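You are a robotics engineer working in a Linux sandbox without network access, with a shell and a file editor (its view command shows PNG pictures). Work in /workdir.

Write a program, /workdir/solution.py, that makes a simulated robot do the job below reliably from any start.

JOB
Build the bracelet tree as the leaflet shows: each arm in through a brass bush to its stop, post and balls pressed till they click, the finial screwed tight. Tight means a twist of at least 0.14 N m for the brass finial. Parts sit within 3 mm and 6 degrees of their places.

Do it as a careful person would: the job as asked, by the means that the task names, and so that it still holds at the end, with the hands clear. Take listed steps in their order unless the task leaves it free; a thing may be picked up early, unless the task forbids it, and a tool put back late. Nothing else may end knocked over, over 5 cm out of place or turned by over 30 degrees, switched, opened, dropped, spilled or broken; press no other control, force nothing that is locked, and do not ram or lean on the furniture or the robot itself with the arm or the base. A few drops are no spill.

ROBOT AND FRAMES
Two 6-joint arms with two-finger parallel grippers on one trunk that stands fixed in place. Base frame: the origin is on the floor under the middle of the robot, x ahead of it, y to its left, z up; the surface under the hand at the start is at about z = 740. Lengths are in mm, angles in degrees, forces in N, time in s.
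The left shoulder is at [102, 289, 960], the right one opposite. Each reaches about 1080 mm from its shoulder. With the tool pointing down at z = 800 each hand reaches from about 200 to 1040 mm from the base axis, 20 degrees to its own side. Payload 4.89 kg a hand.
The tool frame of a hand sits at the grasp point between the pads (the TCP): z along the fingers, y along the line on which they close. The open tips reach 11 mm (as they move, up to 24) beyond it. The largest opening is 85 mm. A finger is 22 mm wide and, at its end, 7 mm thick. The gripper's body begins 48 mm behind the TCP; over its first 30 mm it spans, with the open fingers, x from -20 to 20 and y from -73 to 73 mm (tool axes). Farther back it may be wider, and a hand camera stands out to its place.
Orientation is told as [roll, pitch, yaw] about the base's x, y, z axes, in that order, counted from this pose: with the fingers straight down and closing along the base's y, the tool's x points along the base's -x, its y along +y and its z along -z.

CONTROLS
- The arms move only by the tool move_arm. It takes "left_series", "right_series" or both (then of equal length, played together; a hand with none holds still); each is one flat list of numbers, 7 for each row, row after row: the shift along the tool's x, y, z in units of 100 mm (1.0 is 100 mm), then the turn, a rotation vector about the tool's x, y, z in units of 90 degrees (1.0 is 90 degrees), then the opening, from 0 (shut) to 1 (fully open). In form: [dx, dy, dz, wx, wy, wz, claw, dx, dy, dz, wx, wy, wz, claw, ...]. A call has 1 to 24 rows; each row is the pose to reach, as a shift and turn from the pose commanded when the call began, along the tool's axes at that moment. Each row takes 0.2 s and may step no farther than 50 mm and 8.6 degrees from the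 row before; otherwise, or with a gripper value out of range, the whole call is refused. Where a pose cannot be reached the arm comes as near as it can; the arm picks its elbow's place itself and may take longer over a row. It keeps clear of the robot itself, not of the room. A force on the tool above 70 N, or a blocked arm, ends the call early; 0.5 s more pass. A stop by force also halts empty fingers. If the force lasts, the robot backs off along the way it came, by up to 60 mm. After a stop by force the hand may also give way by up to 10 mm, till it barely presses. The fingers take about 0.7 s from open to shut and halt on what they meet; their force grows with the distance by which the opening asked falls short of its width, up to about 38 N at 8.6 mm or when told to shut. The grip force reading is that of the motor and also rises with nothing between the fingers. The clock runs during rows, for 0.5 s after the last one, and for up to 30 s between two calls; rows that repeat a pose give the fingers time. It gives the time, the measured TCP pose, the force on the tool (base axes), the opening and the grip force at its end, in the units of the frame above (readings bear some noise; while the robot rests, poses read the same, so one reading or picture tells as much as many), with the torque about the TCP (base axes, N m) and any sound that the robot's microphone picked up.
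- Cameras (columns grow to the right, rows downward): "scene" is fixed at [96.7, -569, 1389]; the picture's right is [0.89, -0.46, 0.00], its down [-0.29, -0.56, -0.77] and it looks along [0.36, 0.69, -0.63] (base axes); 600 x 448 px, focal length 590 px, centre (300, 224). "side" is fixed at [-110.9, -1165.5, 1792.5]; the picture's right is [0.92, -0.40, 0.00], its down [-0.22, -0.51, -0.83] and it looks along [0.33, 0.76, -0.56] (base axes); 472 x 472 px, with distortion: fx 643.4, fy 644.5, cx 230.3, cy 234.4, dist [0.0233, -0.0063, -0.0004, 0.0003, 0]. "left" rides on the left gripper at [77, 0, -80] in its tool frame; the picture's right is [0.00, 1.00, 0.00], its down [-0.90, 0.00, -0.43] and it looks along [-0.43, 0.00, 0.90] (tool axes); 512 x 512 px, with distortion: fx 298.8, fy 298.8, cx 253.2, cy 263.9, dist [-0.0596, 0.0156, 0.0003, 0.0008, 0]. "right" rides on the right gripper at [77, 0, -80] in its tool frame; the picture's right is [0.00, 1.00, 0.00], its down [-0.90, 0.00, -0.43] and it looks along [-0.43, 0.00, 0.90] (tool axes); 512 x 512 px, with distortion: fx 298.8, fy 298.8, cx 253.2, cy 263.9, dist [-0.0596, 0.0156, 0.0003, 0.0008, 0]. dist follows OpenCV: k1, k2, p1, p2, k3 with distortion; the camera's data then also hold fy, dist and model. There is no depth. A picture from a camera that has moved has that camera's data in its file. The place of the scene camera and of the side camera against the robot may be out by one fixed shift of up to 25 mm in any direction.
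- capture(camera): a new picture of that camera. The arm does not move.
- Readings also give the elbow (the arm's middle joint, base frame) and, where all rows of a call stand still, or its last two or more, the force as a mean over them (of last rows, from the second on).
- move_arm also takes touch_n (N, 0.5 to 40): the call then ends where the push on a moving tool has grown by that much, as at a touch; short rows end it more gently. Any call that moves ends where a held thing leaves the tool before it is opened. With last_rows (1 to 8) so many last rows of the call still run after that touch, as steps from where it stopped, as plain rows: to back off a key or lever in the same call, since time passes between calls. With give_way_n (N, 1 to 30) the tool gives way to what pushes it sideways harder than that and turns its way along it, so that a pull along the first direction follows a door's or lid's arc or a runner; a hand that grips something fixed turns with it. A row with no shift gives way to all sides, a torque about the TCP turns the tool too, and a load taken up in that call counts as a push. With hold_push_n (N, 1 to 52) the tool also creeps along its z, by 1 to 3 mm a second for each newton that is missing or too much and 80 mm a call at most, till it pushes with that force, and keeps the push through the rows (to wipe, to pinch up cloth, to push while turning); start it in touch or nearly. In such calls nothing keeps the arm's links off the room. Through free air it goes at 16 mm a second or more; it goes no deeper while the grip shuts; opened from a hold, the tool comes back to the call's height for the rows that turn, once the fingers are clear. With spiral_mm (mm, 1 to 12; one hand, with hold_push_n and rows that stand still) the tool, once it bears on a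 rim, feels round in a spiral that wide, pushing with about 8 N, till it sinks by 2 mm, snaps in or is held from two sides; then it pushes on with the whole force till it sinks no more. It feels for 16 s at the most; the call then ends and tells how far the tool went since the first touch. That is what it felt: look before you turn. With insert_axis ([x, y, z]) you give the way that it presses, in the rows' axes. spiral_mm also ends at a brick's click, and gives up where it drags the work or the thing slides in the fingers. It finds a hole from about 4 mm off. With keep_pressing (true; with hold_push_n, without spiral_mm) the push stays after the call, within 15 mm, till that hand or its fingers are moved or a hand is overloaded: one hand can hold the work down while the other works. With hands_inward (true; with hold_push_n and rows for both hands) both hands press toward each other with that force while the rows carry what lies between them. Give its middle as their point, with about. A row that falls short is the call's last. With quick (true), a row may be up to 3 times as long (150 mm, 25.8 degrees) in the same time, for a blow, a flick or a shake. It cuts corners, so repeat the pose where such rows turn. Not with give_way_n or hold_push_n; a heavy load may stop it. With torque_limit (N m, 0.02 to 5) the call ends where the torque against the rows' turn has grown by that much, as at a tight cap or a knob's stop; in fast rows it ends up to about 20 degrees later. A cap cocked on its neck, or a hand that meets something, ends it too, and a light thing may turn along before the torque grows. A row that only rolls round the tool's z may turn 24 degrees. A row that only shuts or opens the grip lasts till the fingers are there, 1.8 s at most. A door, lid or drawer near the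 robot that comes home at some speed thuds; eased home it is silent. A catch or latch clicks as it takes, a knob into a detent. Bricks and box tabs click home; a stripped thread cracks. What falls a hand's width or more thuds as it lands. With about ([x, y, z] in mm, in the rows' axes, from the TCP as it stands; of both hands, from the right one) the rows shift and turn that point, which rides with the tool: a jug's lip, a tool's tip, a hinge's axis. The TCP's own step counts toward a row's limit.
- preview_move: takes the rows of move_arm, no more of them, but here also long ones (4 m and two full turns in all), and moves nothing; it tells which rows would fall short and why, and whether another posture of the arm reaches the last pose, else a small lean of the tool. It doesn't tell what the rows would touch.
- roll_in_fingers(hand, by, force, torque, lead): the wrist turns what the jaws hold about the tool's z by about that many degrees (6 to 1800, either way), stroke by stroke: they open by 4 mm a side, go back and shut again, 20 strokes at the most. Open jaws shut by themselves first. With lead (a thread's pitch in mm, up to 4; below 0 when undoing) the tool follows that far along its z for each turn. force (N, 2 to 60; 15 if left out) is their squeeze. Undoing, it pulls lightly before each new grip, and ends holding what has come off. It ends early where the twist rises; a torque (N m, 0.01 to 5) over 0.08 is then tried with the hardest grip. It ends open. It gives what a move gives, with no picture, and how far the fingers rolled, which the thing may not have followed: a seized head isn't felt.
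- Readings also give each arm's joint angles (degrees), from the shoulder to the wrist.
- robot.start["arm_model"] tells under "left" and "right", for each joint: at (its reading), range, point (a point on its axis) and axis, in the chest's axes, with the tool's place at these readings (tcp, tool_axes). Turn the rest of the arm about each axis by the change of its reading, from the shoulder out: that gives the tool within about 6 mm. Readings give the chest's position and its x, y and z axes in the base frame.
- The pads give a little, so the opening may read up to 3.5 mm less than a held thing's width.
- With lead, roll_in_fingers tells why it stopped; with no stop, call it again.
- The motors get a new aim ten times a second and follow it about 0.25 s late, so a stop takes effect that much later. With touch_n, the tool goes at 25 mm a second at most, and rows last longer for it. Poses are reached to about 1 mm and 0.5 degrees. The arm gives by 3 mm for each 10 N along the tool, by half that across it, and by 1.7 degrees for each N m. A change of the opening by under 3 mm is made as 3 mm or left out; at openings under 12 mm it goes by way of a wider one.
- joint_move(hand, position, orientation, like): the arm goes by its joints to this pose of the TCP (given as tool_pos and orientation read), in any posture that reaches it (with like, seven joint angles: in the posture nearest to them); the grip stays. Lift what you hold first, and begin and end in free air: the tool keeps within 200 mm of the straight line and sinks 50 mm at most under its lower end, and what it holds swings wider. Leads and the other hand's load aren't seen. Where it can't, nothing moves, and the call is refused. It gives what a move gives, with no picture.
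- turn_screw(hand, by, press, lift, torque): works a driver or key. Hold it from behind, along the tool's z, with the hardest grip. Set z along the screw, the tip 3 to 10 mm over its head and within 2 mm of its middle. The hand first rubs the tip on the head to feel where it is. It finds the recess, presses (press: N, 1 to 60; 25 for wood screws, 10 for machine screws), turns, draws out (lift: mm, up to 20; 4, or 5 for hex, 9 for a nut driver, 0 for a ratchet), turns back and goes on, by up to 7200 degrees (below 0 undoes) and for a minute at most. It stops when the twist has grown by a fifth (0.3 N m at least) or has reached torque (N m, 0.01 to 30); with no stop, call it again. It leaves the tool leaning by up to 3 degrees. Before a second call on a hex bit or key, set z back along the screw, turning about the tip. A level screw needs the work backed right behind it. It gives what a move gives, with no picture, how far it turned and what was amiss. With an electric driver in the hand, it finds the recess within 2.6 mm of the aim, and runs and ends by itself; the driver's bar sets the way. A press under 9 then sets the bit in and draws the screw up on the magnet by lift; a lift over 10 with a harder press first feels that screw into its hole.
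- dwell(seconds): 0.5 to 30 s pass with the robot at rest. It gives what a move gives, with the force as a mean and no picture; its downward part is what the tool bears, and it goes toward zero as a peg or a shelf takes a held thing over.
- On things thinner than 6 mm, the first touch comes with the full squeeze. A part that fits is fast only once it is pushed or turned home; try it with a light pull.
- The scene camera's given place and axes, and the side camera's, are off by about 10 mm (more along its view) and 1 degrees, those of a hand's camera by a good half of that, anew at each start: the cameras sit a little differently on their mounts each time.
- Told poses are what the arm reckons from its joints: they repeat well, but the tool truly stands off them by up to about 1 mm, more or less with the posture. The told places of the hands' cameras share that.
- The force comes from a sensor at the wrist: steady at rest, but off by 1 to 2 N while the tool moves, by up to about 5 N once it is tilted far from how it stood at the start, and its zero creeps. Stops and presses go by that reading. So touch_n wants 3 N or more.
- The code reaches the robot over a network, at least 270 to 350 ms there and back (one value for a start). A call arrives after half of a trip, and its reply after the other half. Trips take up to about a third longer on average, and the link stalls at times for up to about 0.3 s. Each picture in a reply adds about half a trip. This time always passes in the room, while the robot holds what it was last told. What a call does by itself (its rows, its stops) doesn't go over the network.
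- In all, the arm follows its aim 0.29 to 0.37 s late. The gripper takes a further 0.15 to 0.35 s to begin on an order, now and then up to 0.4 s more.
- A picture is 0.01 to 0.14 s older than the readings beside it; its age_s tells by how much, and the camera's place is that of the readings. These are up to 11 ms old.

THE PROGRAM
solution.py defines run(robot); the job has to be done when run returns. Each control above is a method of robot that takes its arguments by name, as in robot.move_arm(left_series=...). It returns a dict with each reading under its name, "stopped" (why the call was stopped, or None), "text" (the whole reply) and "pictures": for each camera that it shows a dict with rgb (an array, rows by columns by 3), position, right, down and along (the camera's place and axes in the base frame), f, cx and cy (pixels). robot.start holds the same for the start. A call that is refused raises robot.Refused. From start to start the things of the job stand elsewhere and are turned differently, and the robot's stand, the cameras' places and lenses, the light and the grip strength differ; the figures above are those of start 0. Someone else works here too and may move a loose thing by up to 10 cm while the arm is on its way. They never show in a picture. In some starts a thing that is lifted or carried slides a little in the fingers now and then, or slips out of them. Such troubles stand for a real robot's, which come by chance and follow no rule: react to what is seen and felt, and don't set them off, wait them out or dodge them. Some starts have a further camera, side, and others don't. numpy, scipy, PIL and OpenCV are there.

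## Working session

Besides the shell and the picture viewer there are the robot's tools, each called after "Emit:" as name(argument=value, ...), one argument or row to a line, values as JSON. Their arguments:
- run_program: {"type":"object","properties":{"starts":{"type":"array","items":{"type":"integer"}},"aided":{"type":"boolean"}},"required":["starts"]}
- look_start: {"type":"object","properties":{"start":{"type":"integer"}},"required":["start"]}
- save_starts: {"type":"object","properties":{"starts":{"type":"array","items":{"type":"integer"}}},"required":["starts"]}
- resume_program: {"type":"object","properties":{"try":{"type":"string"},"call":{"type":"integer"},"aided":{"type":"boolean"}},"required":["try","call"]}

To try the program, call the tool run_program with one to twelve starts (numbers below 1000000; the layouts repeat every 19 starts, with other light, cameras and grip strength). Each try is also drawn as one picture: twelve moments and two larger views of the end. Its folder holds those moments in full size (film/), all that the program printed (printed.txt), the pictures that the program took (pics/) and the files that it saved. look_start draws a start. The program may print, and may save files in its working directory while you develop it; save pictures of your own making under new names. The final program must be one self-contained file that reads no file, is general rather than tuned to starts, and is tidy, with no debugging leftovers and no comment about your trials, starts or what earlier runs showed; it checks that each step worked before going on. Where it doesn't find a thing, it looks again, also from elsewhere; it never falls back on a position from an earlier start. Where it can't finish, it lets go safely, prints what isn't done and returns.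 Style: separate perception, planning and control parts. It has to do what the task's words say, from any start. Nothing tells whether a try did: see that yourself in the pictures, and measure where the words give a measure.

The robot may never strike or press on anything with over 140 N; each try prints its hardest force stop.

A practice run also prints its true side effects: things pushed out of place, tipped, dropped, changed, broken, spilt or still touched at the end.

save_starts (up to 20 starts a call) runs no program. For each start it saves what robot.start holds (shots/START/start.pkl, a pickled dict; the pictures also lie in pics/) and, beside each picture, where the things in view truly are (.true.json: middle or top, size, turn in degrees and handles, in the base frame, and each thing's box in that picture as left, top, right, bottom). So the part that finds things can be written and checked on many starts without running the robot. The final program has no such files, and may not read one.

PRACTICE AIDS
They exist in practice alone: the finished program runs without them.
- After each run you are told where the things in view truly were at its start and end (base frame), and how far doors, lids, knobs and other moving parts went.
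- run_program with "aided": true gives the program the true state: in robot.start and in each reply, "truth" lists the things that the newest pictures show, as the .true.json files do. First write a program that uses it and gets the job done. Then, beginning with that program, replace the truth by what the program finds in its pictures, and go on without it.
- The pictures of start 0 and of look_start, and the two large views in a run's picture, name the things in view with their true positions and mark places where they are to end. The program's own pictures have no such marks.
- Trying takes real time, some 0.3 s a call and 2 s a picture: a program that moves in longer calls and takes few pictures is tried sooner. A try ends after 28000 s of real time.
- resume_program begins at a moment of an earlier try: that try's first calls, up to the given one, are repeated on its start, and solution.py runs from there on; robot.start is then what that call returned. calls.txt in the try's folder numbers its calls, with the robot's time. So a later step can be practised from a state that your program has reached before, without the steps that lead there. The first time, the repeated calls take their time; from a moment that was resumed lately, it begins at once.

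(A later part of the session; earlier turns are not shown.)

```bash
cd /workdir; cat src/50_planning.py | tail -n +361
```

```text
    gripper, rest = gripper_solids(round(hand.opening)), other.solids
    views = [View(hand.camera, tool @ CAMERA_MOUNT, gripper.at(tool) + rest) for tool in tools]
    first, second = np.triu_indices(len(tools), 1)
    cost = np.zeros(len(first))
    for subject in subjects:
        gains = np.array([subject.information(view) for view in views])
        gains *= random.uniform(0.6, 1, (len(tools), 1, 1))
        base = np.diag(subject.stiffness) + sum(0.5 * subject.information(view) for view in known)
        spread = np.linalg.inv(base + gains[first] + gains[second])
        cost += np.einsum("nii,i->n", spread, [1, 1, 1, 0.3, 0.3, 0.1])
    joints = np.array([hand.kinematics.inverse(tool) for tool in tools])
    away = Planner.length(hand.joints, joints)
    cost *= 3000 + away[first] + away[second] + Planner.length(joints[first], joints[second])
    return [tools[first[cost.argmin()]], tools[second[cost.argmin()]]]


# ----------------------------------------------------------------------------------------------
# Planning: grasps, seats and the tree's bearing
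# ----------------------------------------------------------------------------------------------

OPENING = {POST: 58, COLLAR: 66, ARM: 29, BALL: 42, FINIAL: 47}
HOVER = 75.0
CARRYING = {POST: HOVER, COLLAR: HOVER, ARM: HOVER, BALL: 40.0, FINIAL: HOVER}
LEANS, FLATTEST_LEAN = range(-55, 46, 10), -65
POST_GRIP, ARM_GRIP, FINIAL_GRIP = 103.0, -33.7, 25.5
LIFT_GRIPS = {POST: (POST_GRIP, 150, 50, 200), ARM: (12, 45, -46), COLLAR: (8,), BALL: (0,),
              FINIAL: (6,)}
RIGHTING = 31
ARM_DEPTH, DROOP = 55.0, 2.8
BALL_IN_TOOL = np.array([-5.7, 0, 18.7])


def backed(tool, distance):
    return tool @ pose(-distance * Z)


def raised(tool, solids, ground):
    """A tool pose, raised till the solids that ride with it are above the ground."""
    return shifted(tool, Z * max(ground - solids.at(tool).bottom, 0))


def tips_clear(tool, shape, ground):
    return raised(tool, gripper_solids(shape.width), ground + 1.5)


def grasps(part):
    """Tool poses that grasp a loose part so that it can go to its seat."""
    at, shape = part.pose, part.shape
    along = azimuth_of(at[:3, 2])
    if RESTING[shape].tilt(at) > 20:
        return []
    if shape is POST:
        return [pose(place(at, POST_GRIP * Z) + height * Z, leaning(along, -lean))
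                for lean, height in ((45, 12), (35, 13), (25, 13.5), (15, 13))]
    if shape is COLLAR:
        return [pose(part.position + 25.5 * Z - 7 * heading(azimuth), leaning(azimuth, 45))
                for azimuth in azimuth_of(at[:3, 0]) + np.arange(0, 360, 90)]
    if shape is ARM:
        tool = pose(place(at, ARM_GRIP * Z), leaning(along, 90 - angle_between(at[:3, 2], Z)))
        return [tips_clear(backed(tool, 14), ARM, TABLE)]
    if shape is BALL:
        return [pose(part.position, leaning(azimuth, -45)) @ pose(-BALL_IN_TOOL)
                for azimuth in range(-180, 180, 15)]
    return [pose(part.position + FINIAL_GRIP * Z, leaning(azimuth, 0))
            for azimuth in range(-90, 91, 15)]


def lifts(part, cramped=False):
    """Tool poses that grasp a loose part however it lies, only to lay it down in a better way.
    For a cramped place there are more of them, some with the part near the edge of the pads."""
    at, shape = part.pose, part.shape
    if shape is BALL:
        azimuths = azimuth_of(at[:3, 2]) + np.arange(0, 360, 10 if cramped else 30)
    elif 20 < angle_between(at[:3, 2], Z) < 160:
        azimuths = azimuth_of(at[:3, 2]) + np.arange(0, 360, 180)
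    else:
        azimuths = azimuth_of(at[:3, 0]) + np.arange(0, 360, shape.period or 30)
    ground = max(part.solids.bottom, TABLE)
    return [tips_clear(pose(place(at, Z * grip), leaning(azimuth, lean)) @ pose((aside, 0, -16)),
                       shape, ground)
            for grip in LIFT_GRIPS[shape] for azimuth in azimuths for lean in LEANS
            for aside in ((0, -5, 5) if cramped else (0,))]


def best_landing(shape, hold):
    """How badly at the least a part that is held so comes to lie, and the tool's lean for that.
    What can't be set right in one go is best laid on a side on which it stays."""
    leans = np.arange(FLATTEST_LEAN, LEANS[-1] + 1)
    across, _, along = hold[:3, 2]
    rises = -across * np.sin(np.radians(leans)) - along * np.cos(np.radians(leans))
    slopes = np.degrees(np.arccos(np.clip(rises, -1, 1)))
    tilts = np.abs(slopes - angle_between(RESTING[shape].pose[:3, 2], Z))
    side = 120 if shape is BALL else 90
    badness = np.where(tilts < RIGHTING, tilts, 40 + np.abs(tilts - side) / 2)
    return badness.min(), leans[badness.argmin()]


def settled(shape, at):
    """How a part that is let go nearly upright comes to rest."""
    if shape in LONG:
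        return at
    up = RESTING[shape].pose[:3, 2]
    level = pose(at[:3, 3], axes(up, at[:3, 0]))
    return shifted(level, Z * (TABLE + (BALL_FLAT if shape is BALL else 0) - level[2, 3]))


def landings(world, limb, part, hold):
    """Tool poses that lay a part, held so, on a free spot of the table; the handiest first."""
    shape, best = part.shape, best_landing(part.shape, hold)[1]
    planner = world.close_planner(limb, OPENING[shape], [part])
    handy = np.array([540, limb.kinematics.side * 120, TABLE])
    spots = level_grid((330, -420), (800, 480), 45, TABLE).reshape(-1, 3)
    spots = sorted(spots[world.room.space(spots) > 45], key=lambda spot: norm(spot - handy))
    load, others = shape.solids.at(hold), world.part_solids([part]) + world.furniture
    for lean, spot, azimuth in itertools.product(sorted({best, max(best, LEANS[0])}), spots,
                                                 (0, 180, 45, -45, 135, -135, 90, -90)):
        tool = pose(ORIGIN, leaning(azimuth, lean))
        tool = shifted(tool, spot - place(tool @ hold, shape.middle))
        tool = tips_clear(raised(tool, load, TABLE), shape, TABLE)
        points = load.at(tool).spheres()[:, :3]
        if (world.room.space(points).min() > 35 and others.distance(points).min() > 55
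                and pick_ease(planner, tool) > 10):
            yield tool


def nearest_seat(seat, part):
    """The seat, turned about its z to where the part fits with the least turn."""
    turn = azimuth_of(seat[:3, :3].T @ part.pose[:3, 0])
    period = part.shape.period
    return seat @ upright(ORIGIN, turn - wrap(turn, period) if period else turn)


def seating(part, seat):
    """The tool pose that puts a held part on a seat."""
    return nearest_seat(seat, part) @ inverse(part.offset)


def pick_ease(planner, tool):
    return planner.ease([shifted(tool, Z * height) for height in (HOVER, 30)], [tool])


def seat_ease(planner, hold, seat, rise):
    """How easily a part, held so, comes down onto a seat from that high and is left there."""
    heights = np.linspace(rise, 0, 2 + int(rise / 40))
    tools = [shifted(seat, Z * height) @ inverse(hold) for height in heights]
    return planner.ease(tools + [backed(tools[-1], 70)])


def grasp_merit(world, limb, tool, ease):
    """Prefers room around the arm, an easy posture, and bare table under the open fingers."""
    effort = Planner.length(HOME_JOINTS, limb.kinematics.inverse(tool))
    space = world.room.space(place(tool, [(0, -28, 20), (0, 28, 20)])).min()
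    return min(ease, 25) - effort / 150 + min(space, 12)


class Errand:
    """What a part is to be taken for: by which arms, and from how high it is to come down onto
    one of which seats on which other part."""

    def __init__(self, world, shape, limbs, seats=(), rise=0.0, target=None):
        self.world, self.shape, self.limbs = world, shape, limbs
        self.seats, self.rise, self.target = seats, rise, target

    def options(self, part, at=None):
        """Merit, arm and tool pose of each way to do it with a part, as it lies or at a pose."""
        lying_part, options = Part(self.shape, part.pose if at is None else at), []
        for limb in self.limbs:
            picker = self.world.close_planner(limb, OPENING[self.shape], [part])
            placer = self.world.close_planner(limb, OPENING[self.shape], [part, self.target])
            for tool in grasps(lying_part):
                ease, hold = pick_ease(picker, tool), inverse(tool) @ lying_part.pose
                if ease > 2 and self.seats:
                    ease = min(ease, max(seat_ease(placer, hold, seat, self.rise) - 3
                                         for seat in self.seats))
                if ease > 2:
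                    options.append((grasp_merit(self.world, limb, tool, ease), limb, tool))
        return options

    def grasp(self, parts):
        """The first of the parts that it can be done with, with the best arm and tool pose."""
        for part in parts:
            options = self.options(part)
            if options:
                return part, *max(options, key=lambda option: option[0])[1:]
        return None

    def lift_options(self, part, at=None, cramped=False):
        """Merit, arm and tool pose of each way to lift a part, as it lies or at a pose."""
        lying_part, options = Part(self.shape, part.pose if at is None else at), []
        for limb in self.world.limbs:
            picker = self.world.close_planner(limb, OPENING[self.shape], [part])
            for tool in lifts(lying_part, cramped):
                ease, hold = pick_ease(picker, tool), inverse(tool) @ lying_part.pose
                if ease > 2:
                    off = abs(inverse(hold)[2, 3] - LIFT_GRIPS[self.shape][0]) * (self.shape in LONG)
                    merit = (grasp_merit(self.world, limb, tool, ease) - off / 4
                             - 1.5 * max(best_landing(self.shape, hold)[0] - 10, 0))
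                    options.append((merit, limb, tool))
        return options

    def lift(self, parts):
        """A part, an arm and a tool pose with which it is lifted and laid down in a better way."""
        for cramped in (False, True):
            options = [(merit, part, limb, tool) for part in parts
                       for merit, limb, tool in self.lift_options(part, cramped=cramped)]
            for _, part, limb, tool in sorted(options, key=lambda option: -option[0]):
                if any(True for _ in landings(self.world, limb, part, inverse(tool) @ part.pose)):
                    return part, limb, tool
        return None

    def landing(self, limb):
        """The tool pose that lays the held part down so that it is easy to go on from there."""
        part, best = limb.load, (-math.inf, None)
        righted = best_landing(self.shape, part.offset)[0] < RIGHTING
        for tool in itertools.islice(landings(self.world, limb, part, part.offset), 60):
            at = tool @ part.offset
            options = (self.options(part, settled(self.shape, at)) if righted
                       else self.lift_options(part, at))
            merit = max((option[0] for option in options), default=-100)
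            if self.shape is BALL and not self.world.low_way(limb, shifted(tool, Z * CARRYING[BALL])):
                merit -= 15
            if merit > best[0]:
                best = merit, tool
            if merit > 15:
                break
        if best[1] is None:
            raise Setback(f"there is no room to lay the {self.shape.name} down")
        return best[1]


def hole_seat(hole):
    """An arm's pose at its stop, in the post's frame."""
    normal, height = hole
    return pose(Z * height, axes(-normal, Z))


def drooping(seat):
    """An arm without its ball hangs down by its knob as far as the bush lets it."""
    return seat @ pose(ORIGIN, rotation(DROOP * Y))


def ball_seat(arm):
    return arm @ pose(Z * PIN_TIP, rotation(180 * Y))


def inserting(seat, depth):
    """The tool pose that holds an arm with its pin that deep in the post."""
    point = place(seat, Z * (ARM_GRIP - PIN_TIP - POST_SIDE / 2 + depth))
    return pose(point + 14 * Z, leaning(azimuth_of(seat[:3, 2]), 0))


def pushing(knob, way):
    """The tool pose whose shut fingers touch a knob from behind."""
    return pose(knob, leaning(azimuth_of(way), 28)) @ pose((11 + KNOB_RADIUS, 0, -15))


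def poking(point, way):
    """The tool pose whose shut fingers have the leading edge of their tips at a point."""
    return pose(point, leaning(azimuth_of(way), 45)) @ pose((11, 0, -tip_reach(0)))


def clamping(arm):
    """The tool pose that grips an arm by its knob."""
    return pose(place(arm, KNOB * Z), leaning(azimuth_of(arm[:3, 2]), 50)) @ pose(-12 * Z)


def pressing(seat, gap):
    """The tool pose that holds a ball that far before its place on an arm."""
    return (pose(place(seat, Z * (PIN_TIP + gap)), leaning(azimuth_of(-seat[:3, 2]), 45))
            @ pose(-BALL_IN_TOOL))


PUSHING, INSERTING, PRESSING = range(3)


def choose_bearing(world, tree, holes, knob_hand, task):
    """The turn of the tree after which the hands do a task best at these holes: 0 if none is
    needed, None if none helps."""
    post, side, kinematics = tree[0], knob_hand.kinematics.side, knob_hand.kinematics
    knob_planner, ball_planner = (world.close_planner(limb, 42, tree)
                                  for limb in (knob_hand, world.other(knob_hand)))

    def ease_at(turned, hole):
        seat, work = turned @ hole_seat(hole), knob_planner.work.at(turned @ inverse(post.pose))
        knob, way = place(seat, KNOB * Z), seat[:3, 2]
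        tools = [pushing(knob - out * way, way) for out in (0, 60)]
        if task == INSERTING:
            tools += [inserting(seat, depth) for depth in (-50, ARM_DEPTH)]
        if task == PRESSING:
            tools += [backed(clamping(seat), back) for back in (0, 65)]
        holding = knob_planner.working_at(work).ease(tools)
        if holding < 0 or task != PRESSING:
            return holding
        work += kinematics.link_solids(kinematics.inverse(clamping(seat))).grown(15)
        tools = [shifted(pressing(seat, gap), up * Z) for gap, up in ((0, 0), (50, 0), (50, 30))]
        return min(holding, ball_planner.working_at(work).ease(tools))

    def ease(turn):
        return min(ease_at(post.pose @ upright(ORIGIN, turn), hole) for hole in holes)

    facing = azimuth_of(post.pose[:3, :3] @ holes[0][0])
    if (task == PUSHING or 55 < side * facing < 115) and ease(0) > 20:
        return 0.0
    options = [(min(ease(wrap(side * azimuth - facing)), 30) - abs(azimuth - 85) / 8, azimuth)
               for azimuth in range(25, 156, 6)]
    turn = wrap(side * max(options)[1] - facing)
    return turn if ease(turn) > 5 else None


def choose_top_grasp(world, tree, turn, leans=(0, 12)):
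    """The arm and the side of the post's top from which the tree is turned most easily."""
    options = []
    for limb in world.limbs:
        planner = world.close_planner(limb, 52, tree)
        for side, lean in itertools.product((0, 180), leans):
            tools = [at_top(tree[0].pose @ upright(ORIGIN, angle), side, lean)
                     for angle in np.linspace(0, turn, 5)]
            ease = planner.ease(tools + [shifted(tool, Z * HOVER) for tool in tools[::4]])
            rolls = [limb.kinematics.inverse(tool)[5] for tool in tools] if ease > 5 else [0, 360]
            if np.abs(np.diff(rolls)).max() < 90:
                options.append((min(ease, 30) - lean - np.abs(rolls).max() / 20, limb, side, lean))
    if not options:
        raise Setback("no hand can turn the tree")
    return max(options, key=lambda option: option[0])[1:]


def at_top(post, side, lean):
    return pose(place(post, Z * (POST_HEIGHT + 2)), leaning(azimuth_of(post[:3, 0]) + side, lean))
```

```bash
cd /workdir; cat src/60_control.py src/65_sight.py
```

```text
# ----------------------------------------------------------------------------------------------
# Control
# ----------------------------------------------------------------------------------------------

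FULL_OPENING = 85.0


class Link:
    """Passes calls to the robot and hands each reply to both hands."""

    def __init__(self, robot):
        self.robot, self.clicks = robot, 0
        self.hands = [Hand(name, self, robot.start) for name in HANDS]

    def call(self, control, **arguments):
        try:
            reply = getattr(self.robot, control)(**arguments)
        except self.robot.Refused as refusal:
            raise Setback(f"the robot refused a call ({refusal})") from refusal
        self.clicks += any(word in str(reply.get("heard", "")) for word in ("snap", "click"))
        for hand in self.hands:
            hand.read(reply)
        return reply

    def move(self, ways, **options):
        """Plays equally long lists of tool poses for one or both hands. False if it ended early."""
        reply = self.call("move_arm", **{f"{hand.name}_series": hand.rows(poses)
                                         for hand, poses in ways.items()}, **options)
        stopped, short = reply["stopped"], []
        if not stopped and any(hand.lags(poses[-1]) for hand, poses in ways.items()):
            self.call("dwell", seconds=1.0)
            short = [hand for hand, poses in ways.items() if hand.lags(poses[-1])]
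        elif stopped and "blocked" in stopped:
            short = [hand for hand in ways if hand.name in stopped]
        for hand, poses in ways.items():
            hand.aim = hand.pose if stopped or hand in short else poses[-1]
        for hand in self.hands:
            hand.check_load()
        for hand in short:
            hand.bar(ways[hand][-1])
            raise Blocked(f"the {hand.name} hand fell short")
        return not stopped


class Hand(Limb):
    """One arm with its gripper and camera.

    aim: the pose that it was last told. way_out: poses that lead out of a tight place.
    in_passing: what it holds is only to be laid down again."""

    def __init__(self, name, link, start):
        super().__init__(name, np.add(start["chest position"], start["arm_model"][name]["point"][0]))
        self.link, self.camera = link, Camera(start["pictures"][name])
        self.force, self.way_out, self.in_passing = np.zeros(3), [], False
        self.read(start)
        self.aim, self.claw = self.pose, min(self.opening / FULL_OPENING, 1.0)

    def read(self, reply):
        if f"{self.name}_tool_pos" in reply:
            turned = Rotation.from_euler("xyz", reply[f"{self.name}_orientation"], degrees=True)
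            self.pose = pose(reply[f"{self.name}_tool_pos"], turned.as_matrix() @ leaning(0, 0))
            self.joints = np.delete(reply[f"{self.name}_joint angles"], 2)
            self.opening = float(np.clip(reply[f"{self.name}_opening"], 0, FULL_OPENING))
            self.force = np.array(reply[f"{self.name}_ft_force"], float)

    def rows(self, poses):
        steps = inverse(self.aim) @ np.array(poses)
        return np.column_stack([steps[:, :3, 3] / 100, rotation_vector(steps[:, :3, :3]) / 90,
                                np.full(len(steps), self.claw)]).ravel().tolist()

    def lags(self, tool):
        """Whether the tool is farther from a pose than the force on it explains."""
        distance, angle = separation(self.pose, tool)
        return max(distance, 2 * angle) > 5 + 0.7 * norm(self.force)

    def bar(self, tool):
        joints = self.kinematics.inverse(tool)
        self.barred += [] if joints is None else [joints]

    def reaches(self, poses):
        """Asks the robot whether it can follow the poses, and bars the first that it can't."""
        reply = self.link.call("preview_move", **{f"{self.name}_series": self.rows(poses)})
        refused = re.search(r"fall short: row (\d+)", reply["text"])
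        if refused:
            self.bar(poses[int(refused[1]) - 1])
        return not refused

    def legs(self, poses):
        """Splits tool poses into runs that fit one call, each to be played before the next."""
        while poses:
            count = next((i for i, p in enumerate(poses[:24]) if separation(self.aim, p)[1] > 110), 24)
            yield poses[:count]
            poses = poses[count:]

    def follow(self, poses, **options):
        """Moves through tool poses. False if the move ended early."""
        return all(self.link.move({self: leg}, **options) for leg in self.legs(poses))

    def glide(self, goal, step=25.0, turn=6.0, **options):
        return self.follow(line(self.aim, goal, step, turn) + [goal], **options)

    def shift(self, way, step=25.0, **options):
        return self.glide(shifted(self.aim, way), step, **options)

    def rest(self):
        """Stands still for a moment. Returns the mean force."""
        self.follow([self.aim] * 3)
        return self.force

    def settle(self, goal):
        """Goes to a near pose in free air and corrects by the readings till it is there."""
        self.glide(goal, 10)
        for tolerance in (0.35, 0.4, 0.5, 0.6, 0.7):
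            distance, angle = separation(self.pose, goal)
            if max(distance, angle) < tolerance or distance > 5:
                break
            self.follow([self.aim @ blend(np.eye(4), inverse(self.pose) @ goal, 0.6)] * 2)
        if separation(self.pose, goal)[0] > 2:
            raise Setback(f"the {self.name} hand doesn't come to its pose")

    def feed(self, way, distance, step, limit):
        """Advances in short steps, kept on its line by the readings, till the push has grown by
        the limit or something clicks. Returns the growth of the push."""
        unloaded, start, clicks, push = self.rest(), self.position, self.link.clicks, 0.0
        count = math.ceil(distance / step)
        for _ in range(count):
            drift = self.position - start
            drift = (drift - way * (drift @ way)) * (norm(self.force - unloaded) < 1.5)
            self.follow([shifted(self.aim, way * distance / count - 0.6 * drift)] * 3)
            push = (unloaded - self.force) @ way
            if push > limit or self.link.clicks > clicks:
                break
        return push

    def slide(self, goal, step):
        """Slides a part along another to a pose. Where it snags, draws back and tries again a
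        little to one side. False if it doesn't get there."""
        way = axes(goal[:3, 3] - self.aim[:3, 3], self.aim[:3, 1])
        for aside in (ORIGIN, *(size * axis for size in (0.7, -0.7, 1.3, -1.3) for axis in (X, Y))):
            end = shifted(goal, way @ aside)
            if aside is not ORIGIN:
                self.glide(shifted(end, -way[:, 2] * (norm(goal[:3, 3] - self.position) + 5)), 3)
            if self.glide(end, step, touch_n=5):
                return True
        return False

    def ease_off(self):
        """Stops pressing on what it touches."""
        self.glide(self.pose, 4)

    def give_way(self, unloaded):
        """Moves along with the force on the tool till it bears next to nothing."""
        for _ in range(5):
            load = self.rest() - unloaded
            if norm(load) < 2.2:
                break
            self.shift(1.3 * unit(load))

    def set_opening(self, opening):
        if abs(opening - self.claw * FULL_OPENING) > 2:
            self.claw = opening / FULL_OPENING
            self.follow([self.aim] * 3)

    def clamp(self, width):
        self.set_opening(0)
        if abs(self.opening - width) > 3.5:
            self.rest()
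        if abs(self.opening - width) > 3.5:
            raise Setback(f"the {self.name} hand shut on {self.opening:.0f} mm instead of {width:.0f}")

    def hold(self, part):
        self.clamp(part.shape.width)
        self.load = part
        part.attach(self)

    def let_go(self, part, carrier=None):
        self.load = None
        part.attach(carrier)
        self.set_opening(OPENING[part.shape])

    def check_load(self):
        if self.load and self.opening < self.load.shape.width - 6:
            part, self.load = self.load, None
            part.fall()
            raise Slip(f"the {part.shape.name} slipped out of the {self.name} hand")

    def withdraw(self):
        while self.way_out:
            goal = self.way_out[0]
            if not (self.load and separation(self.aim, goal)[0] > 5 and self.slide(goal, 5)):
                self.glide(goal, 5 if self.load else 15)
            self.way_out.pop(0)

    def roll(self, **arguments):
        """Turns what the fingers grip, stroke by stroke. True if the twist has ended that."""
        reply = self.link.call("roll_in_fingers", hand=self.name, force=20, **arguments)
        self.aim, self.claw = self.pose, self.opening / FULL_OPENING
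        return "twist" in (reply["stopped"] or "")

    def screw(self, torque, lead):
        """Screws on what the fingers grip. True once it has taken the torque."""
        return any(self.roll(by=1080, torque=torque, lead=lead) for _ in range(4))

    def look(self):
        picture = self.link.call("capture", camera=self.name)["pictures"][self.name]
        robot = union(hand.solids for hand in self.link.hands)
        return View(self.camera, told_camera_pose(picture), robot, picture["rgb"])


class Motion:
    """Planned moves through free air."""

    def __init__(self, world):
        self.world, self.random = world, np.random.default_rng(0)

    def travel(self, hand, goal):
        hand.withdraw()
        for _ in range(6):
            if max(separation(hand.pose, goal)) < 2.5:
                return
            hand.aim = hand.pose
            poses = (self.world.low_way(hand, goal)
                     or self.world.planner(hand).path(hand.joints, goal, self.random) or [])
            with contextlib.suppress(Blocked):
                for leg in itertools.takewhile(hand.reaches, hand.legs(poses)):
                    if not hand.follow(leg):
                        raise Setback(f"the {hand.name} hand met something on its way")
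        raise Blocked(f"no free way for the {hand.name} hand")

    def park(self, hand):
        self.travel(hand, self.world.parking(hand))

    def approach(self, hand, goal, opening=None):
        """Travels with the fingers at an opening. The other arm stands aside first, unless it is
        at work, or waits with a part and isn't in the way."""
        other = self.world.other(hand)
        hand.withdraw()
        if opening is not None:
            hand.set_opening(opening)
        if other.load and self.world.apart(hand, [goal, backed(goal, -60)], other.pose):
            with contextlib.suppress(Blocked):
                return self.travel(hand, goal)
        if not other.way_out:
            self.park(other)
        return self.travel(hand, goal)


def press_together(holder, presser, way, limit):
    """One hand pushes along the way while the other keeps its place against it, till something
    clicks, the push has grown by the limit or a grip slides. True at a click."""
    link, start, unloaded = holder.link, holder.position, presser.rest()
    clicks, push, touched = link.clicks, 0.0, presser.position
    for _ in range(30):
        lag = (holder.position - start) @ way + (1.1 if push > 2 else 0)
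        link.move({holder: [shifted(holder.aim, -lag * way)] * 3,
                   presser: [shifted(presser.aim, 1.1 * way)] * 3})
        push = (unloaded - presser.force) @ way
        if push < 4:
            touched = presser.position
        if link.clicks > clicks or push > limit or (presser.position - touched) @ way > 7:
            break
    link.move({hand: line(hand.aim, hand.pose, 1e3, 90) * 3 for hand in (holder, presser)})
    return link.clicks > clicks


# ----------------------------------------------------------------------------------------------
# Looking: moves that serve perception
# ----------------------------------------------------------------------------------------------

KIT = {FOOT: 1, POST: 1, ARM: 5, COLLAR: 1, FINIAL: 1, BALL: 5}
UNSEEN_WALLS = (box((1010, 0, 1000), (400, 3000, 2000)) + box((0, 755, 1000), (3000, 400, 2000))
                + box((0, -755, 1000), (3000, 400, 2000)) + box((-435, 0, 1000), (400, 3000, 2000)))
STANDING = [4, 4, 0.7, 0.3, 0.3, 3]


def stood_up(at, pivot):
    """A pose on the foot's top, set upright about its pivot."""
    level = upright(Z * (TABLE + FOOT_HEIGHT), azimuth_of(at[:3, 0]))
    return shifted(level, (place(at, pivot) - place(level, pivot)) * (1, 1, 0))


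class Sight:
    """Keeps what the world knows up to date, by taking the hands' cameras where they see it."""

    def __init__(self, world, motion):
        self.world, self.motion = world, motion
        self.leaflet = self.centre = self.far_views = None
        self.random = np.random.default_rng(0)

    def look_from(self, hand, tools):
        """Views from those of the tool poses that a way leads to."""
        views = []
        for tool in tools:
            with contextlib.suppress(Blocked):
                self.motion.travel(hand, tool)
                views.append(hand.look())
        return views

    def sweep(self, choose_poses):
        """Each hand in turn looks from some poses. Returns the views of each."""
        views = []
        for hand in self.world.limbs:
            self.motion.park(self.world.other(hand))
            views.append(self.look_from(hand, choose_poses(self.world.planner(hand), hand)))
        return views

    def survey_room(self):
        """From high up, calibrates the cameras roughly and finds the walls, foot and leaflet."""
        world = self.world
        world.furniture, world.litter_height = UNSEEN_WALLS, 285
        for hand in world.limbs:
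            hand.shift(Z * max(1120 - hand.position[2], 0))
            hand.shift(np.clip(hand.position, (0, -400, 0), (560, 400, 2000)) - hand.position)
        self.far_views = self.sweep(survey_poses)
        for views in self.far_views:
            balance_colours(views)
        points = np.concatenate([calibrate(views) for views in self.far_views])
        room = Room(sum(self.far_views, []))
        foot = Finder(room.views, room.low, room.high, Solids()).find(FOOT, 1, Solids())
        if not foot:
            raise Setback("the foot isn't seen")
        self.centre = foot[0].pose[:3, 3]
        self.leaflet = find_leaflet(points[norm(points - self.centre) < 560])
        world.furniture = room.walls() + leaflet_solids(self.leaflet, 20)
        world.litter_height = 230

    def survey_parts(self):
        """Calibrates the cameras closely on the leaflet, and finds the parts and what else stands
        on the table."""
        world, leaflet = self.world, self.leaflet
        near_views = self.sweep(lambda planner, hand: calibration_poses(planner, hand, leaflet))
        points = np.concatenate([calibrate(a + b) for a, b in zip(self.far_views, near_views)])
        self.leaflet = find_leaflet(points[norm(points - leaflet[:3, 3]) < 320])
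        world.room, world.parts = Room(sum(self.far_views + near_views, [])), []
        finder = self._finder(world.room.views, self.centre, 680)
        for shape, count in KIT.items():
            fits = finder.find(shape, count, world.part_solids())
            world.parts += [Part(shape, fit.pose) for fit in fits]
        self.furnish()
        for shape, count in KIT.items():
            if len(world.loose(shape)) < count:
                self.search(shape, count, [part.middle for part in world.parts])
                self.furnish()

    def furnish(self):
        world, leaflet = self.world, leaflet_solids(self.leaflet)
        clutter = world.room.clutter(world.part_solids() + leaflet.grown(10))
        world.furniture, world.litter_height = world.room.walls() + leaflet + clutter, 35

    def _finder(self, views, centre, reach):
        room = self.world.room
        mounted = union(part.solids for part in self.world.parts if part.carrier is not None)
        return Finder(views, np.maximum(room.low - 20, centre[:2] - reach),
                      np.minimum(room.high, centre[:2] + reach),
                      leaflet_solids(self.leaflet) + mounted)

    def _nearest_hand(self, point):
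        return min(self.world.limbs,
                   key=lambda limb: norm(limb.kinematics.base - point) + 300 * bool(limb.load))

    def _clear_view(self, hand):
        hand.withdraw()
        if not hand.load:
            hand.set_opening(FULL_OPENING)

    def _overhead(self, hand, centre):
        self.motion.park(self.world.other(hand))
        self._clear_view(hand)
        views = self.look_from(hand, overhead_poses(self.world.planner(hand), centre))
        return views or [hand.look()]

    def search(self, shape, count, centres):
        """Looks around one place after another till it knows where so many loose parts lie."""
        world, visited, found, mistaken = self.world, [], [], []
        others = world.part_solids(world.loose(shape)) + leaflet_solids(self.leaflet)
        for centre in centres:
            if len(found) == count or any(norm((centre - other)[:2]) < 150 for other in visited):
                continue
            visited.append(centre)
            views = self._overhead(self._nearest_hand(centre), centre)
            finder = self._finder(views, centre, 250 + norm(shape.solids.half).max())
            for _ in range(3):
                taken = others + union(shape.solids.at(at) for at in found + mistaken)
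                for fit in finder.find(shape, count - len(found), taken, True):
                    at = self._verified(shape, fit.pose, others)
                    found += [] if at is None else [at]
                    mistaken += [fit.pose] if at is None else []
        if len(found) < count:
            raise Setback(f"{count - len(found)} of the {shape.name}s not found")
        world.parts += [Part(shape, None) for _ in range(count - len(world.loose(shape)))]
        for part, at in zip(world.loose(shape), found):
            part.pose, part.astray = at, False

    def _verified(self, shape, at, others):
        """The pose of a part that a search has found, or None if that was something else."""
        if self.world.furniture.distance(place(at, [shape.middle])).min() < 0:
            return None
        if shape is not BALL:
            return at
        for ball in self.world.loose(BALL):
            if not ball.astray and norm(ball.position - at[:3, 3]) < 8:
                return pose(at[:3, 3], ball.pose[:3, :3])
        return self.examine(Subject(BALL, at, FALLEN[BALL].doubt, others))

    def examine(self, ball):
        """Looks at a ball from all sides. Returns its pose with its hole; None if it is none."""
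        hand = self._nearest_hand(ball.pose[:3, 3])
        self.motion.park(self.world.other(hand))
        self._clear_view(hand)
        views = self.look_from(hand, ring_poses(self.world.planner(hand), ball.pose[:3, 3]))
        fit, = measure([ball], views, 1.0)
        if not fit.good or fit.support < 0.58:
            return None
        centre = fit.pose[:3, 3]
        views = [view for view in views if view.has_in_sight(centre, ball.others.grown(6))]
        return pose(centre, axes(hole_direction(centre, views), heading(3)))

    def find_again(self, part):
        """Finds a loose part that isn't where it was, and the loose ones like it."""
        alike, room = self.world.loose(part.shape), self.world.room
        places = level_grid(room.low + 130, room.high, 230, TABLE).reshape(-1, 3)
        places = sorted(places, key=lambda point: norm(point - part.middle))[:12]
        self.search(part.shape, len(alike), [part.middle, *(p.middle for p in alike), *places])

    def loose(self, shape):
        """The loose parts of a shape, those nearest to the foot first, looked for if astray."""
        for part in self.world.loose(shape):
            if part.astray:
                self.find_again(part)
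        return sorted(self.world.loose(shape), key=lambda part: norm(part.position - self.centre))

    def find_tree(self, tree):
        """Finds the post, with all that is joined to it, from high above where it stood."""
        world, post = self.world, tree[0]
        shape = Shape("tree", union(part.solids for part in tree).at(inverse(post.pose)), POST.marks)
        for hand in world.limbs:
            self.motion.park(hand)
        hand = self._nearest_hand(post.position)
        with world.keeping_above(POST_HEIGHT + 70):
            views = self._overhead(hand, post.position)
        for spot in [*tree_places(views, post.position), post.position]:
            guess = pose((*spot[:2], TABLE + FOOT_HEIGHT))
            fit = likeliest(shape, [guess @ turn for turn in turns(15)],
                            [6, 6, 1, 0.3, 0.3, 8], world.part_solids(tree), views)
            if fit.support > 0.55:
                post.pose, post.astray = stood_up(fit.pose, ORIGIN), False
                return
        raise Setback("the tree isn't found")

    def glance(self, hand, part):
        """Measures a resting part from where the hand is. False if it isn't seen there."""
        views, resting = [hand.look()], RESTING[part.shape]
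        subject = self.world.subject(part, resting.doubt)
        fit, = measure([subject], views)
        if part.shape is POST:
            fit = resting.fit(POST, fit.pose, subject.others, views)
        if fit.good:
            part.pose = fit.pose
        return fit.good

    def watch(self, hand, subjects, known=(), tools=None, distance=185):
        """Takes the two views of the subjects that tell most."""
        self._clear_view(hand)
        planner, views = self.world.planner(hand), []
        if tools is None:
            target = np.mean([(s.pose @ s.hinge)[:3, 3] for s in subjects], 0)
            tools = poses_around(planner, target, (distance, distance + 65))
            if len(tools) < 12:
                tools += poses_around(planner, target, (distance + 135, distance + 215))
        while len(views) < 2:
            if len(tools) < 2:
                raise Setback(f"the {hand.name} hand has no place to look from")
            pair = telling_pair(hand, self.world.other(hand), tools, subjects, known, self.random)
            tools = [tool for tool in tools if not any(tool is taken for taken in pair)]
            views += self.look_from(hand, in_travel_order(planner, hand.joints, pair))
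        return views

    def sees(self, hand, part, doubt):
        """Whether a part shows near its pose from where the hand is; if so, it is set there."""
        fit, = measure([self.world.subject(part, doubt)], [hand.look()])
        if fit.good:
            part.pose = fit.pose
        return fit.good

    def confirms(self, hand, part):
        """Whether a part shows near its pose from two sides; if so, it is set there."""
        subject = self.world.subject(part, [3, 3, 5, 3, 3, 0])
        fit, = measure([subject], self.watch(hand, [subject]), 1.0)
        if fit.good:
            part.pose = fit.pose
        return fit.good

    def locate(self, target, pivot, views, focus=120.0, subjects=()):
        """Measures the foot or the standing post, and other subjects against it. Returns the
        poses of those, with None for one that isn't seen."""
        subjects = [self.world.subject(target, STANDING, pivot, focus), *subjects]
        fit, *fits = measure(subjects, views, 1.0 if len(views) > 1 else 0.01)
        if not fit.good:
            target.astray = True
            raise Setback(f"the {target.shape.name} isn't seen where it stood")
        target.pose = stood_up(fit.pose, pivot)
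        return [target.pose @ inverse(fit.pose) @ other.pose if other.good else None for other in fits]

    def relate(self, hand, target, target_pivot, pivot):
        """Measures the held part and its target in the same pictures, with both cameras."""
        world, part, watcher = self.world, hand.load, self.world.other(hand)
        subject = world.subject(part, [4, 4, 4, 3, 3, 3 if part.shape.period else 0], pivot, 30)
        views = [hand.look()]
        views += self.watch(watcher, [world.subject(target, STANDING, target_pivot, 30), subject], views)
        self.motion.park(watcher)
        seen, = self.locate(target, target_pivot, views, 30, [subject])
        if seen is None:
            raise Setback(f"the {part.shape.name} isn't seen in the hand")
        part.pose = seen

    def find_pin(self, hand, arm):
        """Measures an arm's pin with the hand that is to press the ball on it."""
        self._clear_view(hand)
        subject = self.world.subject(arm, [2.5, 2.5, 5, 2, 2, 0], Z * PIN_TIP, 40)
        tools = poses_beside(self.world.planner(hand), pressing(arm.pose, 40))
        fit, = measure([subject], self.watch(hand, [subject], tools=tools))
        if not fit.good:
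            raise Setback("the arm's pin isn't seen")
        arm.pose = fit.pose

    def arm_gaps(self, hand, post, arms, balls):
        """How far arms with their balls are from their stops; all their play where not seen."""
        self.motion.park(self.world.other(hand))
        subjects = [Subject(ARM_ENDS, arm.pose, [0.7, 0.7, 4, 2, 1.5, 0],
                            self.world.part_solids([arm, ball]) + arm.solids[[1]], ORIGIN)
                    for arm, ball in zip(arms, balls)]
        middle = place(inverse(post.pose), np.mean([arm.position for arm in arms], 0))
        views = self.watch(hand, subjects, distance=260)
        seen = self.locate(post, middle, views, 120, subjects)
        return [ARM_PLAY if at is None else (post.position - at[:3, 3])[:2] @ at[:2, 2]
                for at in seen]

    def finial_gap(self, post, finial):
        """How far the finial stands over the post's top; None if it isn't there."""
        hand = self._nearest_hand(post.position)
        self.motion.park(self.world.other(hand))
        subject = self.world.subject(finial, [1, 1, 4, 2, 2, 0])
        seen, = self.locate(post, Z * POST_HEIGHT, self.watch(hand, [subject]), 60, [subject])
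        if seen is None:
            return None
        finial.pose = seen
        return seen[2, 3] - post.position[2] - POST_HEIGHT
```

```bash
cd /workdir; head -300 src/70_job.py
```

```text
# ----------------------------------------------------------------------------------------------
# Handling: taking, lining up and leaving parts
# ----------------------------------------------------------------------------------------------


class Handling:
    """What the hands do with any part."""

    def __init__(self, robot):
        self.link = Link(robot)
        self.hands = self.link.hands
        self.world = World(self.hands)
        self.motion = Motion(self.world)
        self.sight = Sight(self.world, self.motion)
        self.takers = {}

    def taker(self, shape):
        """The hand that holds such a part, else the one that can take most of the loose ones; if
        that leaves it open, the one that was chosen last, or that on whose side they lie."""
        for hand in self.hands:
            if hand.load and hand.load.shape is shape:
                return hand
        parts = self.sight.loose(shape)
        self.takers[shape] = max(self.hands, key=lambda hand: (
            sum(bool(Errand(self.world, shape, [hand]).options(part)) for part in parts),
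            hand is self.takers.get(shape),
            hand.kinematics.side * sum(part.position[1] - self.sight.centre[1] for part in parts)))
        return self.takers[shape]

    def choose(self, errand):
        """A part that the errand can be done with, and the hand and tool pose that grasp it. Where
        none lies well, one is first laid down in a better way."""
        for _ in range(6):
            parts = self.sight.loose(errand.shape)
            choice = errand.grasp(parts)
            if choice:
                return choice
            choice = errand.lift(parts)
            if not choice:
                parts[0].astray = True
                raise Setback(f"the {errand.shape.name} can't be grasped where it lies")
            part, hand, planned = choice
            if self.pick(hand, part, planned, in_passing=True):
                self.put_down(hand, errand)
        raise Setback(f"the {errand.shape.name} doesn't come to lie well")

    def take(self, shape, hands, seats=(), rise=0.0, target=None):
        """Has a part of that shape in one of the hands, which it returns."""
        for hand in hands:
            if hand.load and hand.load.shape is shape:
                return hand
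        for _ in range(3):
            part, hand, planned = self.choose(Errand(self.world, shape, hands, seats, rise, target))
            if self.pick(hand, part, planned):
                return hand
        raise Setback(f"the {shape.name} isn't where it is looked for")

    def pick(self, hand, part, planned, in_passing=False):
        """Looks at a part from above its planned grasp and lifts it. False if it has moved."""
        hand.in_passing, held = in_passing, place(inverse(planned), part.middle)
        self.motion.approach(hand, shifted(planned, Z * HOVER), OPENING[part.shape])
        part.astray = not self.sight.glance(hand, part)
        tools = [tool for tool in (lifts(part, cramped=True) if in_passing else grasps(part))
                 if max(separation(tool, planned)) < 12]
        if part.astray or not tools:
            return False
        grasp = min(tools, key=lambda tool: separation(tool, planned)[1]
                    + norm(place(tool, held) - part.middle))
        hand.way_out = [shifted(grasp, Z * HOVER)]
        part.astray = True
        hand.glide(shifted(grasp, Z * 45))
        if not hand.glide(grasp, 5, touch_n=7) and hand.position[2] > grasp[2, 3] + 3:
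            hand.bar(grasp)
            raise Setback(f"the fingers met something above the {part.shape.name}")
        hand.settle(grasp)
        hand.hold(part)
        part.astray = False
        hand.shift(Z * 16, 5)
        hand.way_out = []
        hand.glide(shifted(grasp, Z * CARRYING[part.shape]), 15)
        return True

    def put_down(self, hand, errand=None):
        """Lays the held part on a free spot, from which the errand can be done if one is given."""
        part = hand.load
        tool = (errand or Errand(self.world, part.shape, [hand])).landing(hand)
        self.motion.approach(hand, shifted(tool, Z * CARRYING[part.shape]))
        hand.way_out = [shifted(tool, Z * HOVER)]
        hand.glide(shifted(tool, Z * 25))
        hand.glide(tool, 3, touch_n=4)
        hand.ease_off()
        hand.let_go(part)
        part.astray = part.shape not in LONG
        hand.withdraw()

    def best_seat(self, hand, target, seats, rise, liking=lambda seat: 0):
        planner = self.world.close_planner(hand, OPENING[hand.load.shape], [hand.load, target])
        eases = [seat_ease(planner, hand.load.offset, target.pose @ seat, rise) for seat in seats]
        if max(eases) < 0:
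            hand.in_passing = True
            raise Setback(f"the {hand.load.shape.name}'s place is out of reach")
        return max(zip(eases, seats), key=lambda pair: min(pair[0], 25) + liking(pair[1]))[1]

    def line_up(self, hand, target, seat, away, target_pivot, pivot):
        """Holds the part in line with a seat, given in the target's frame, and that far from it.
        Returns the tool pose that seats it."""
        goal = shifted(target.pose @ seat, away) @ inverse(hand.load.offset)
        for _ in range(3):
            self.motion.approach(hand, goal)
            self.sight.relate(hand, target, target_pivot, pivot)
            goal = shifted(seating(hand.load, target.pose @ seat), away)
            distance, angle = separation(hand.pose, goal)
            if distance < 7 and angle < 3.5:
                hand.way_out = [goal]
                return shifted(goal, -away)
        raise Setback(f"the {hand.load.shape.name} doesn't come in line")

    @contextlib.contextmanager
    def at_seat(self, hand, rest=None):
        """For moves that bring the held part onto its seat. If it slips meanwhile, the step goes
        on provided that it shows where it would come to rest; without such a pose, where it was."""
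        part, hold = hand.load, hand.load.offset
        try:
            yield
        except Slip:
            part.pose = hand.pose @ hold if rest is None else rest
            hand.set_opening(OPENING[part.shape])
            if not self.sight.confirms(hand, part):
                part.fall()
                raise
            part.astray = False

    def come_free(self):
        """Frees both hands from whatever a failed try left them at."""
        for hand in sorted(self.hands, key=lambda hand: not hand.load):
            if hand.way_out and not hand.load and hand.claw == 0 and hand.opening > 3:
                hand.ease_off()
                hand.set_opening(min(hand.opening + 16, FULL_OPENING))
            hand.withdraw()

    def put_back(self, everything=True):
        """Lays down what the hands hold, or only what they hold in passing."""
        for hand in self.hands:
            if hand.load and (everything or hand.in_passing):
                self.put_down(hand)

    def give_up(self):
        """Lays down what is held and takes the hands clear, as far as that can be done."""
        for action in (self.come_free, self.put_back, self.come_free):
            with contextlib.suppress(*TROUBLES):
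                action()
        for hand in self.hands:
            with contextlib.suppress(*TROUBLES):
                if hand.load:
                    hand.way_out = [hand.aim]
                    hand.shift(Z * (TABLE - hand.position[2]), 5, touch_n=4)
                    hand.let_go(hand.load)
                self.motion.park(hand)


# ----------------------------------------------------------------------------------------------
# The job
# ----------------------------------------------------------------------------------------------

TRIES = 9
TIGHT = 0.2
QUARTERS = turns(90)


class Assembly(Handling):
    """The steps of the leaflet. Each can be begun again after a setback."""

    def __init__(self, robot):
        super().__init__(robot)
        self.foot = self.post = self.finial = None
        self.arms, self.balls, self.fastened = {}, {}, set()

    def steps(self):
        """Pairs of what a step achieves and the call that does it, in the leaflet's order."""
        arms = [(f"arm {index + 1} in its bush", functools.partial(self.fit_arm, index))
                for index in range(5)]
        balls = [(f"ball on arm {index + 1}", functools.partial(self.fit_ball, index))
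                 for index in (3, 4, 0, 1, 2)]
        return [("room surveyed", self.sight.survey_room), ("parts found", self.find_parts),
                ("post pressed into the foot", self.fit_post),
                ("collar on the post", self.fit_collar), *arms, *balls,
                ("arms checked at their stops", self.check_arms),
                ("finial screwed tight", self.fit_finial), ("last look", self.finish)]

    def attempt(self, step):
        for failures in range(TRIES):
            try:
                self.come_free()
                if self.post and self.post.astray and self.foot.carrier:
                    self.sight.find_tree(self.tree)
                self.put_back(everything=failures in (3, 5, 7))
                return step()
            except TROUBLES as trouble:
                print(f"setback: {trouble}")
        raise Setback("too many setbacks")

    @property
    def tree(self):
        """The post, then all that is joined to it."""
        def stands_on_post(part):
            return isinstance(part, Part) and (part is self.post or stands_on_post(part.carrier))

        return [self.post] + [part for part in self.world.parts if stands_on_post(part.carrier)]

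    def seat(self, index):
        return self.post.pose @ hole_seat(HOLES[index])

    def knob_hand(self, index):
        """The hand on whose side an arm's knob is."""
        return min(self.hands, key=lambda hand: hand.kinematics.side * self.seat(index)[1, 2])

    def find_parts(self):
        self.sight.survey_parts()
        self.foot, self.post, self.finial = (self.world.loose(s)[0] for s in (FOOT, POST, FINIAL))

    def fit_post(self):
        if self.foot.carrier is None:
            self.set_post()
        if self.post not in self.fastened:
            self.press_post()

    def set_post(self):
        foot, post, rise = self.sight.loose(FOOT)[0], self.post, TENON_LENGTH + 24
        hand = self.take(POST, self.hands, [foot.pose @ seat for seat in QUARTERS], rise)
        side = self.taker(ARM).kinematics.side
        seat = self.best_seat(hand, foot, QUARTERS, rise,
                              lambda seat: 6 * side * (foot.pose @ seat)[1, 0])
        home = self.line_up(hand, foot, seat, Z * rise, ORIGIN, -Z * TENON_LENGTH / 2)
        seat = nearest_seat(foot.pose, post)
        with self.at_seat(hand, shifted(seat, 3 * Z)):
            self.sink_tenon(hand, home)
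        post.pose = seat
        foot.attach(post)
        hand.let_go(post)
        hand.withdraw()

    def sink_tenon(self, hand, home):
        hand.settle(shifted(home, Z * (TENON_LENGTH + 4)))
        clicks = self.link.clicks
        hand.feed(-Z, 12, 2, 5)
        if hand.position[2] - home[2, 3] > TENON_LENGTH - 4:
            raise Setback("the tenon met the rim of the socket")
        hand.feed(-Z, 20, 2, 6)
        if self.link.clicks == clicks:
            hand.feed(-Z, 26, 2, 45)
        if self.link.clicks > clicks:
            self.fastened.add(self.post)
        elif hand.position[2] - home[2, 3] > 5:
            raise Setback("the tenon sticks in the socket")
        hand.ease_off()
        hand.way_out = [backed(hand.aim, 70)]

    def reach_top(self, hand, side, lean, opening):
        """Takes the hand over the post's top. Returns the tool pose that grips it."""
        above = shifted(at_top(self.post.pose, side, lean), Z * HOVER)
        self.motion.approach(hand, above, 52)
        self.sight.locate(self.post, Z * POST_HEIGHT, [hand.look()])
        hand.set_opening(opening)
        grasp = at_top(self.post.pose, side, lean)
        hand.way_out = [shifted(grasp, Z * HOVER)]
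        hand.glide(shifted(grasp, Z * 45))
        return grasp

    def press_post(self):
        """Presses on the post's top with the finger tips, one on each side of the stud."""
        hand, side, lean = choose_top_grasp(self.world, self.tree, 0)
        hand.settle(shifted(self.reach_top(hand, side, lean, 14), Z * (tip_reach(14) + 4)))
        clicks = self.link.clicks
        hand.feed(-Z, 50, 2, 70)
        if self.link.clicks == clicks:
            raise Setback("the post didn't click")
        self.fastened.add(self.post)
        hand.withdraw()

    def fit_collar(self):
        post, top = self.post, POST_HEIGHT
        if any(part.shape is COLLAR for part in self.tree):
            return
        rise = top + STUD_LENGTH + 16
        hand = self.take(COLLAR, self.hands, [post.pose @ seat for seat in QUARTERS], rise, post)
        home = self.line_up(hand, post, self.best_seat(hand, post, QUARTERS, rise), Z * rise,
                            Z * top, ORIGIN)
        collar, seat = hand.load, nearest_seat(post.pose, hand.load)
        with self.at_seat(hand, seat):
            hand.settle(shifted(home, Z * (top + 4)))
            if hand.feed(-Z, 14, 2, 4) > 4:
                raise Setback("the collar met the top of the post")
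            if hand.slide(shifted(home, Z * 4), 5):
                hand.feed(-Z, 8, 1.5, 2.5)
            if hand.position[2] - home[2, 3] > 4:
                raise Setback("the collar sticks on the post")
            hand.ease_off()
            hand.way_out = [backed(hand.aim, 70)]
```

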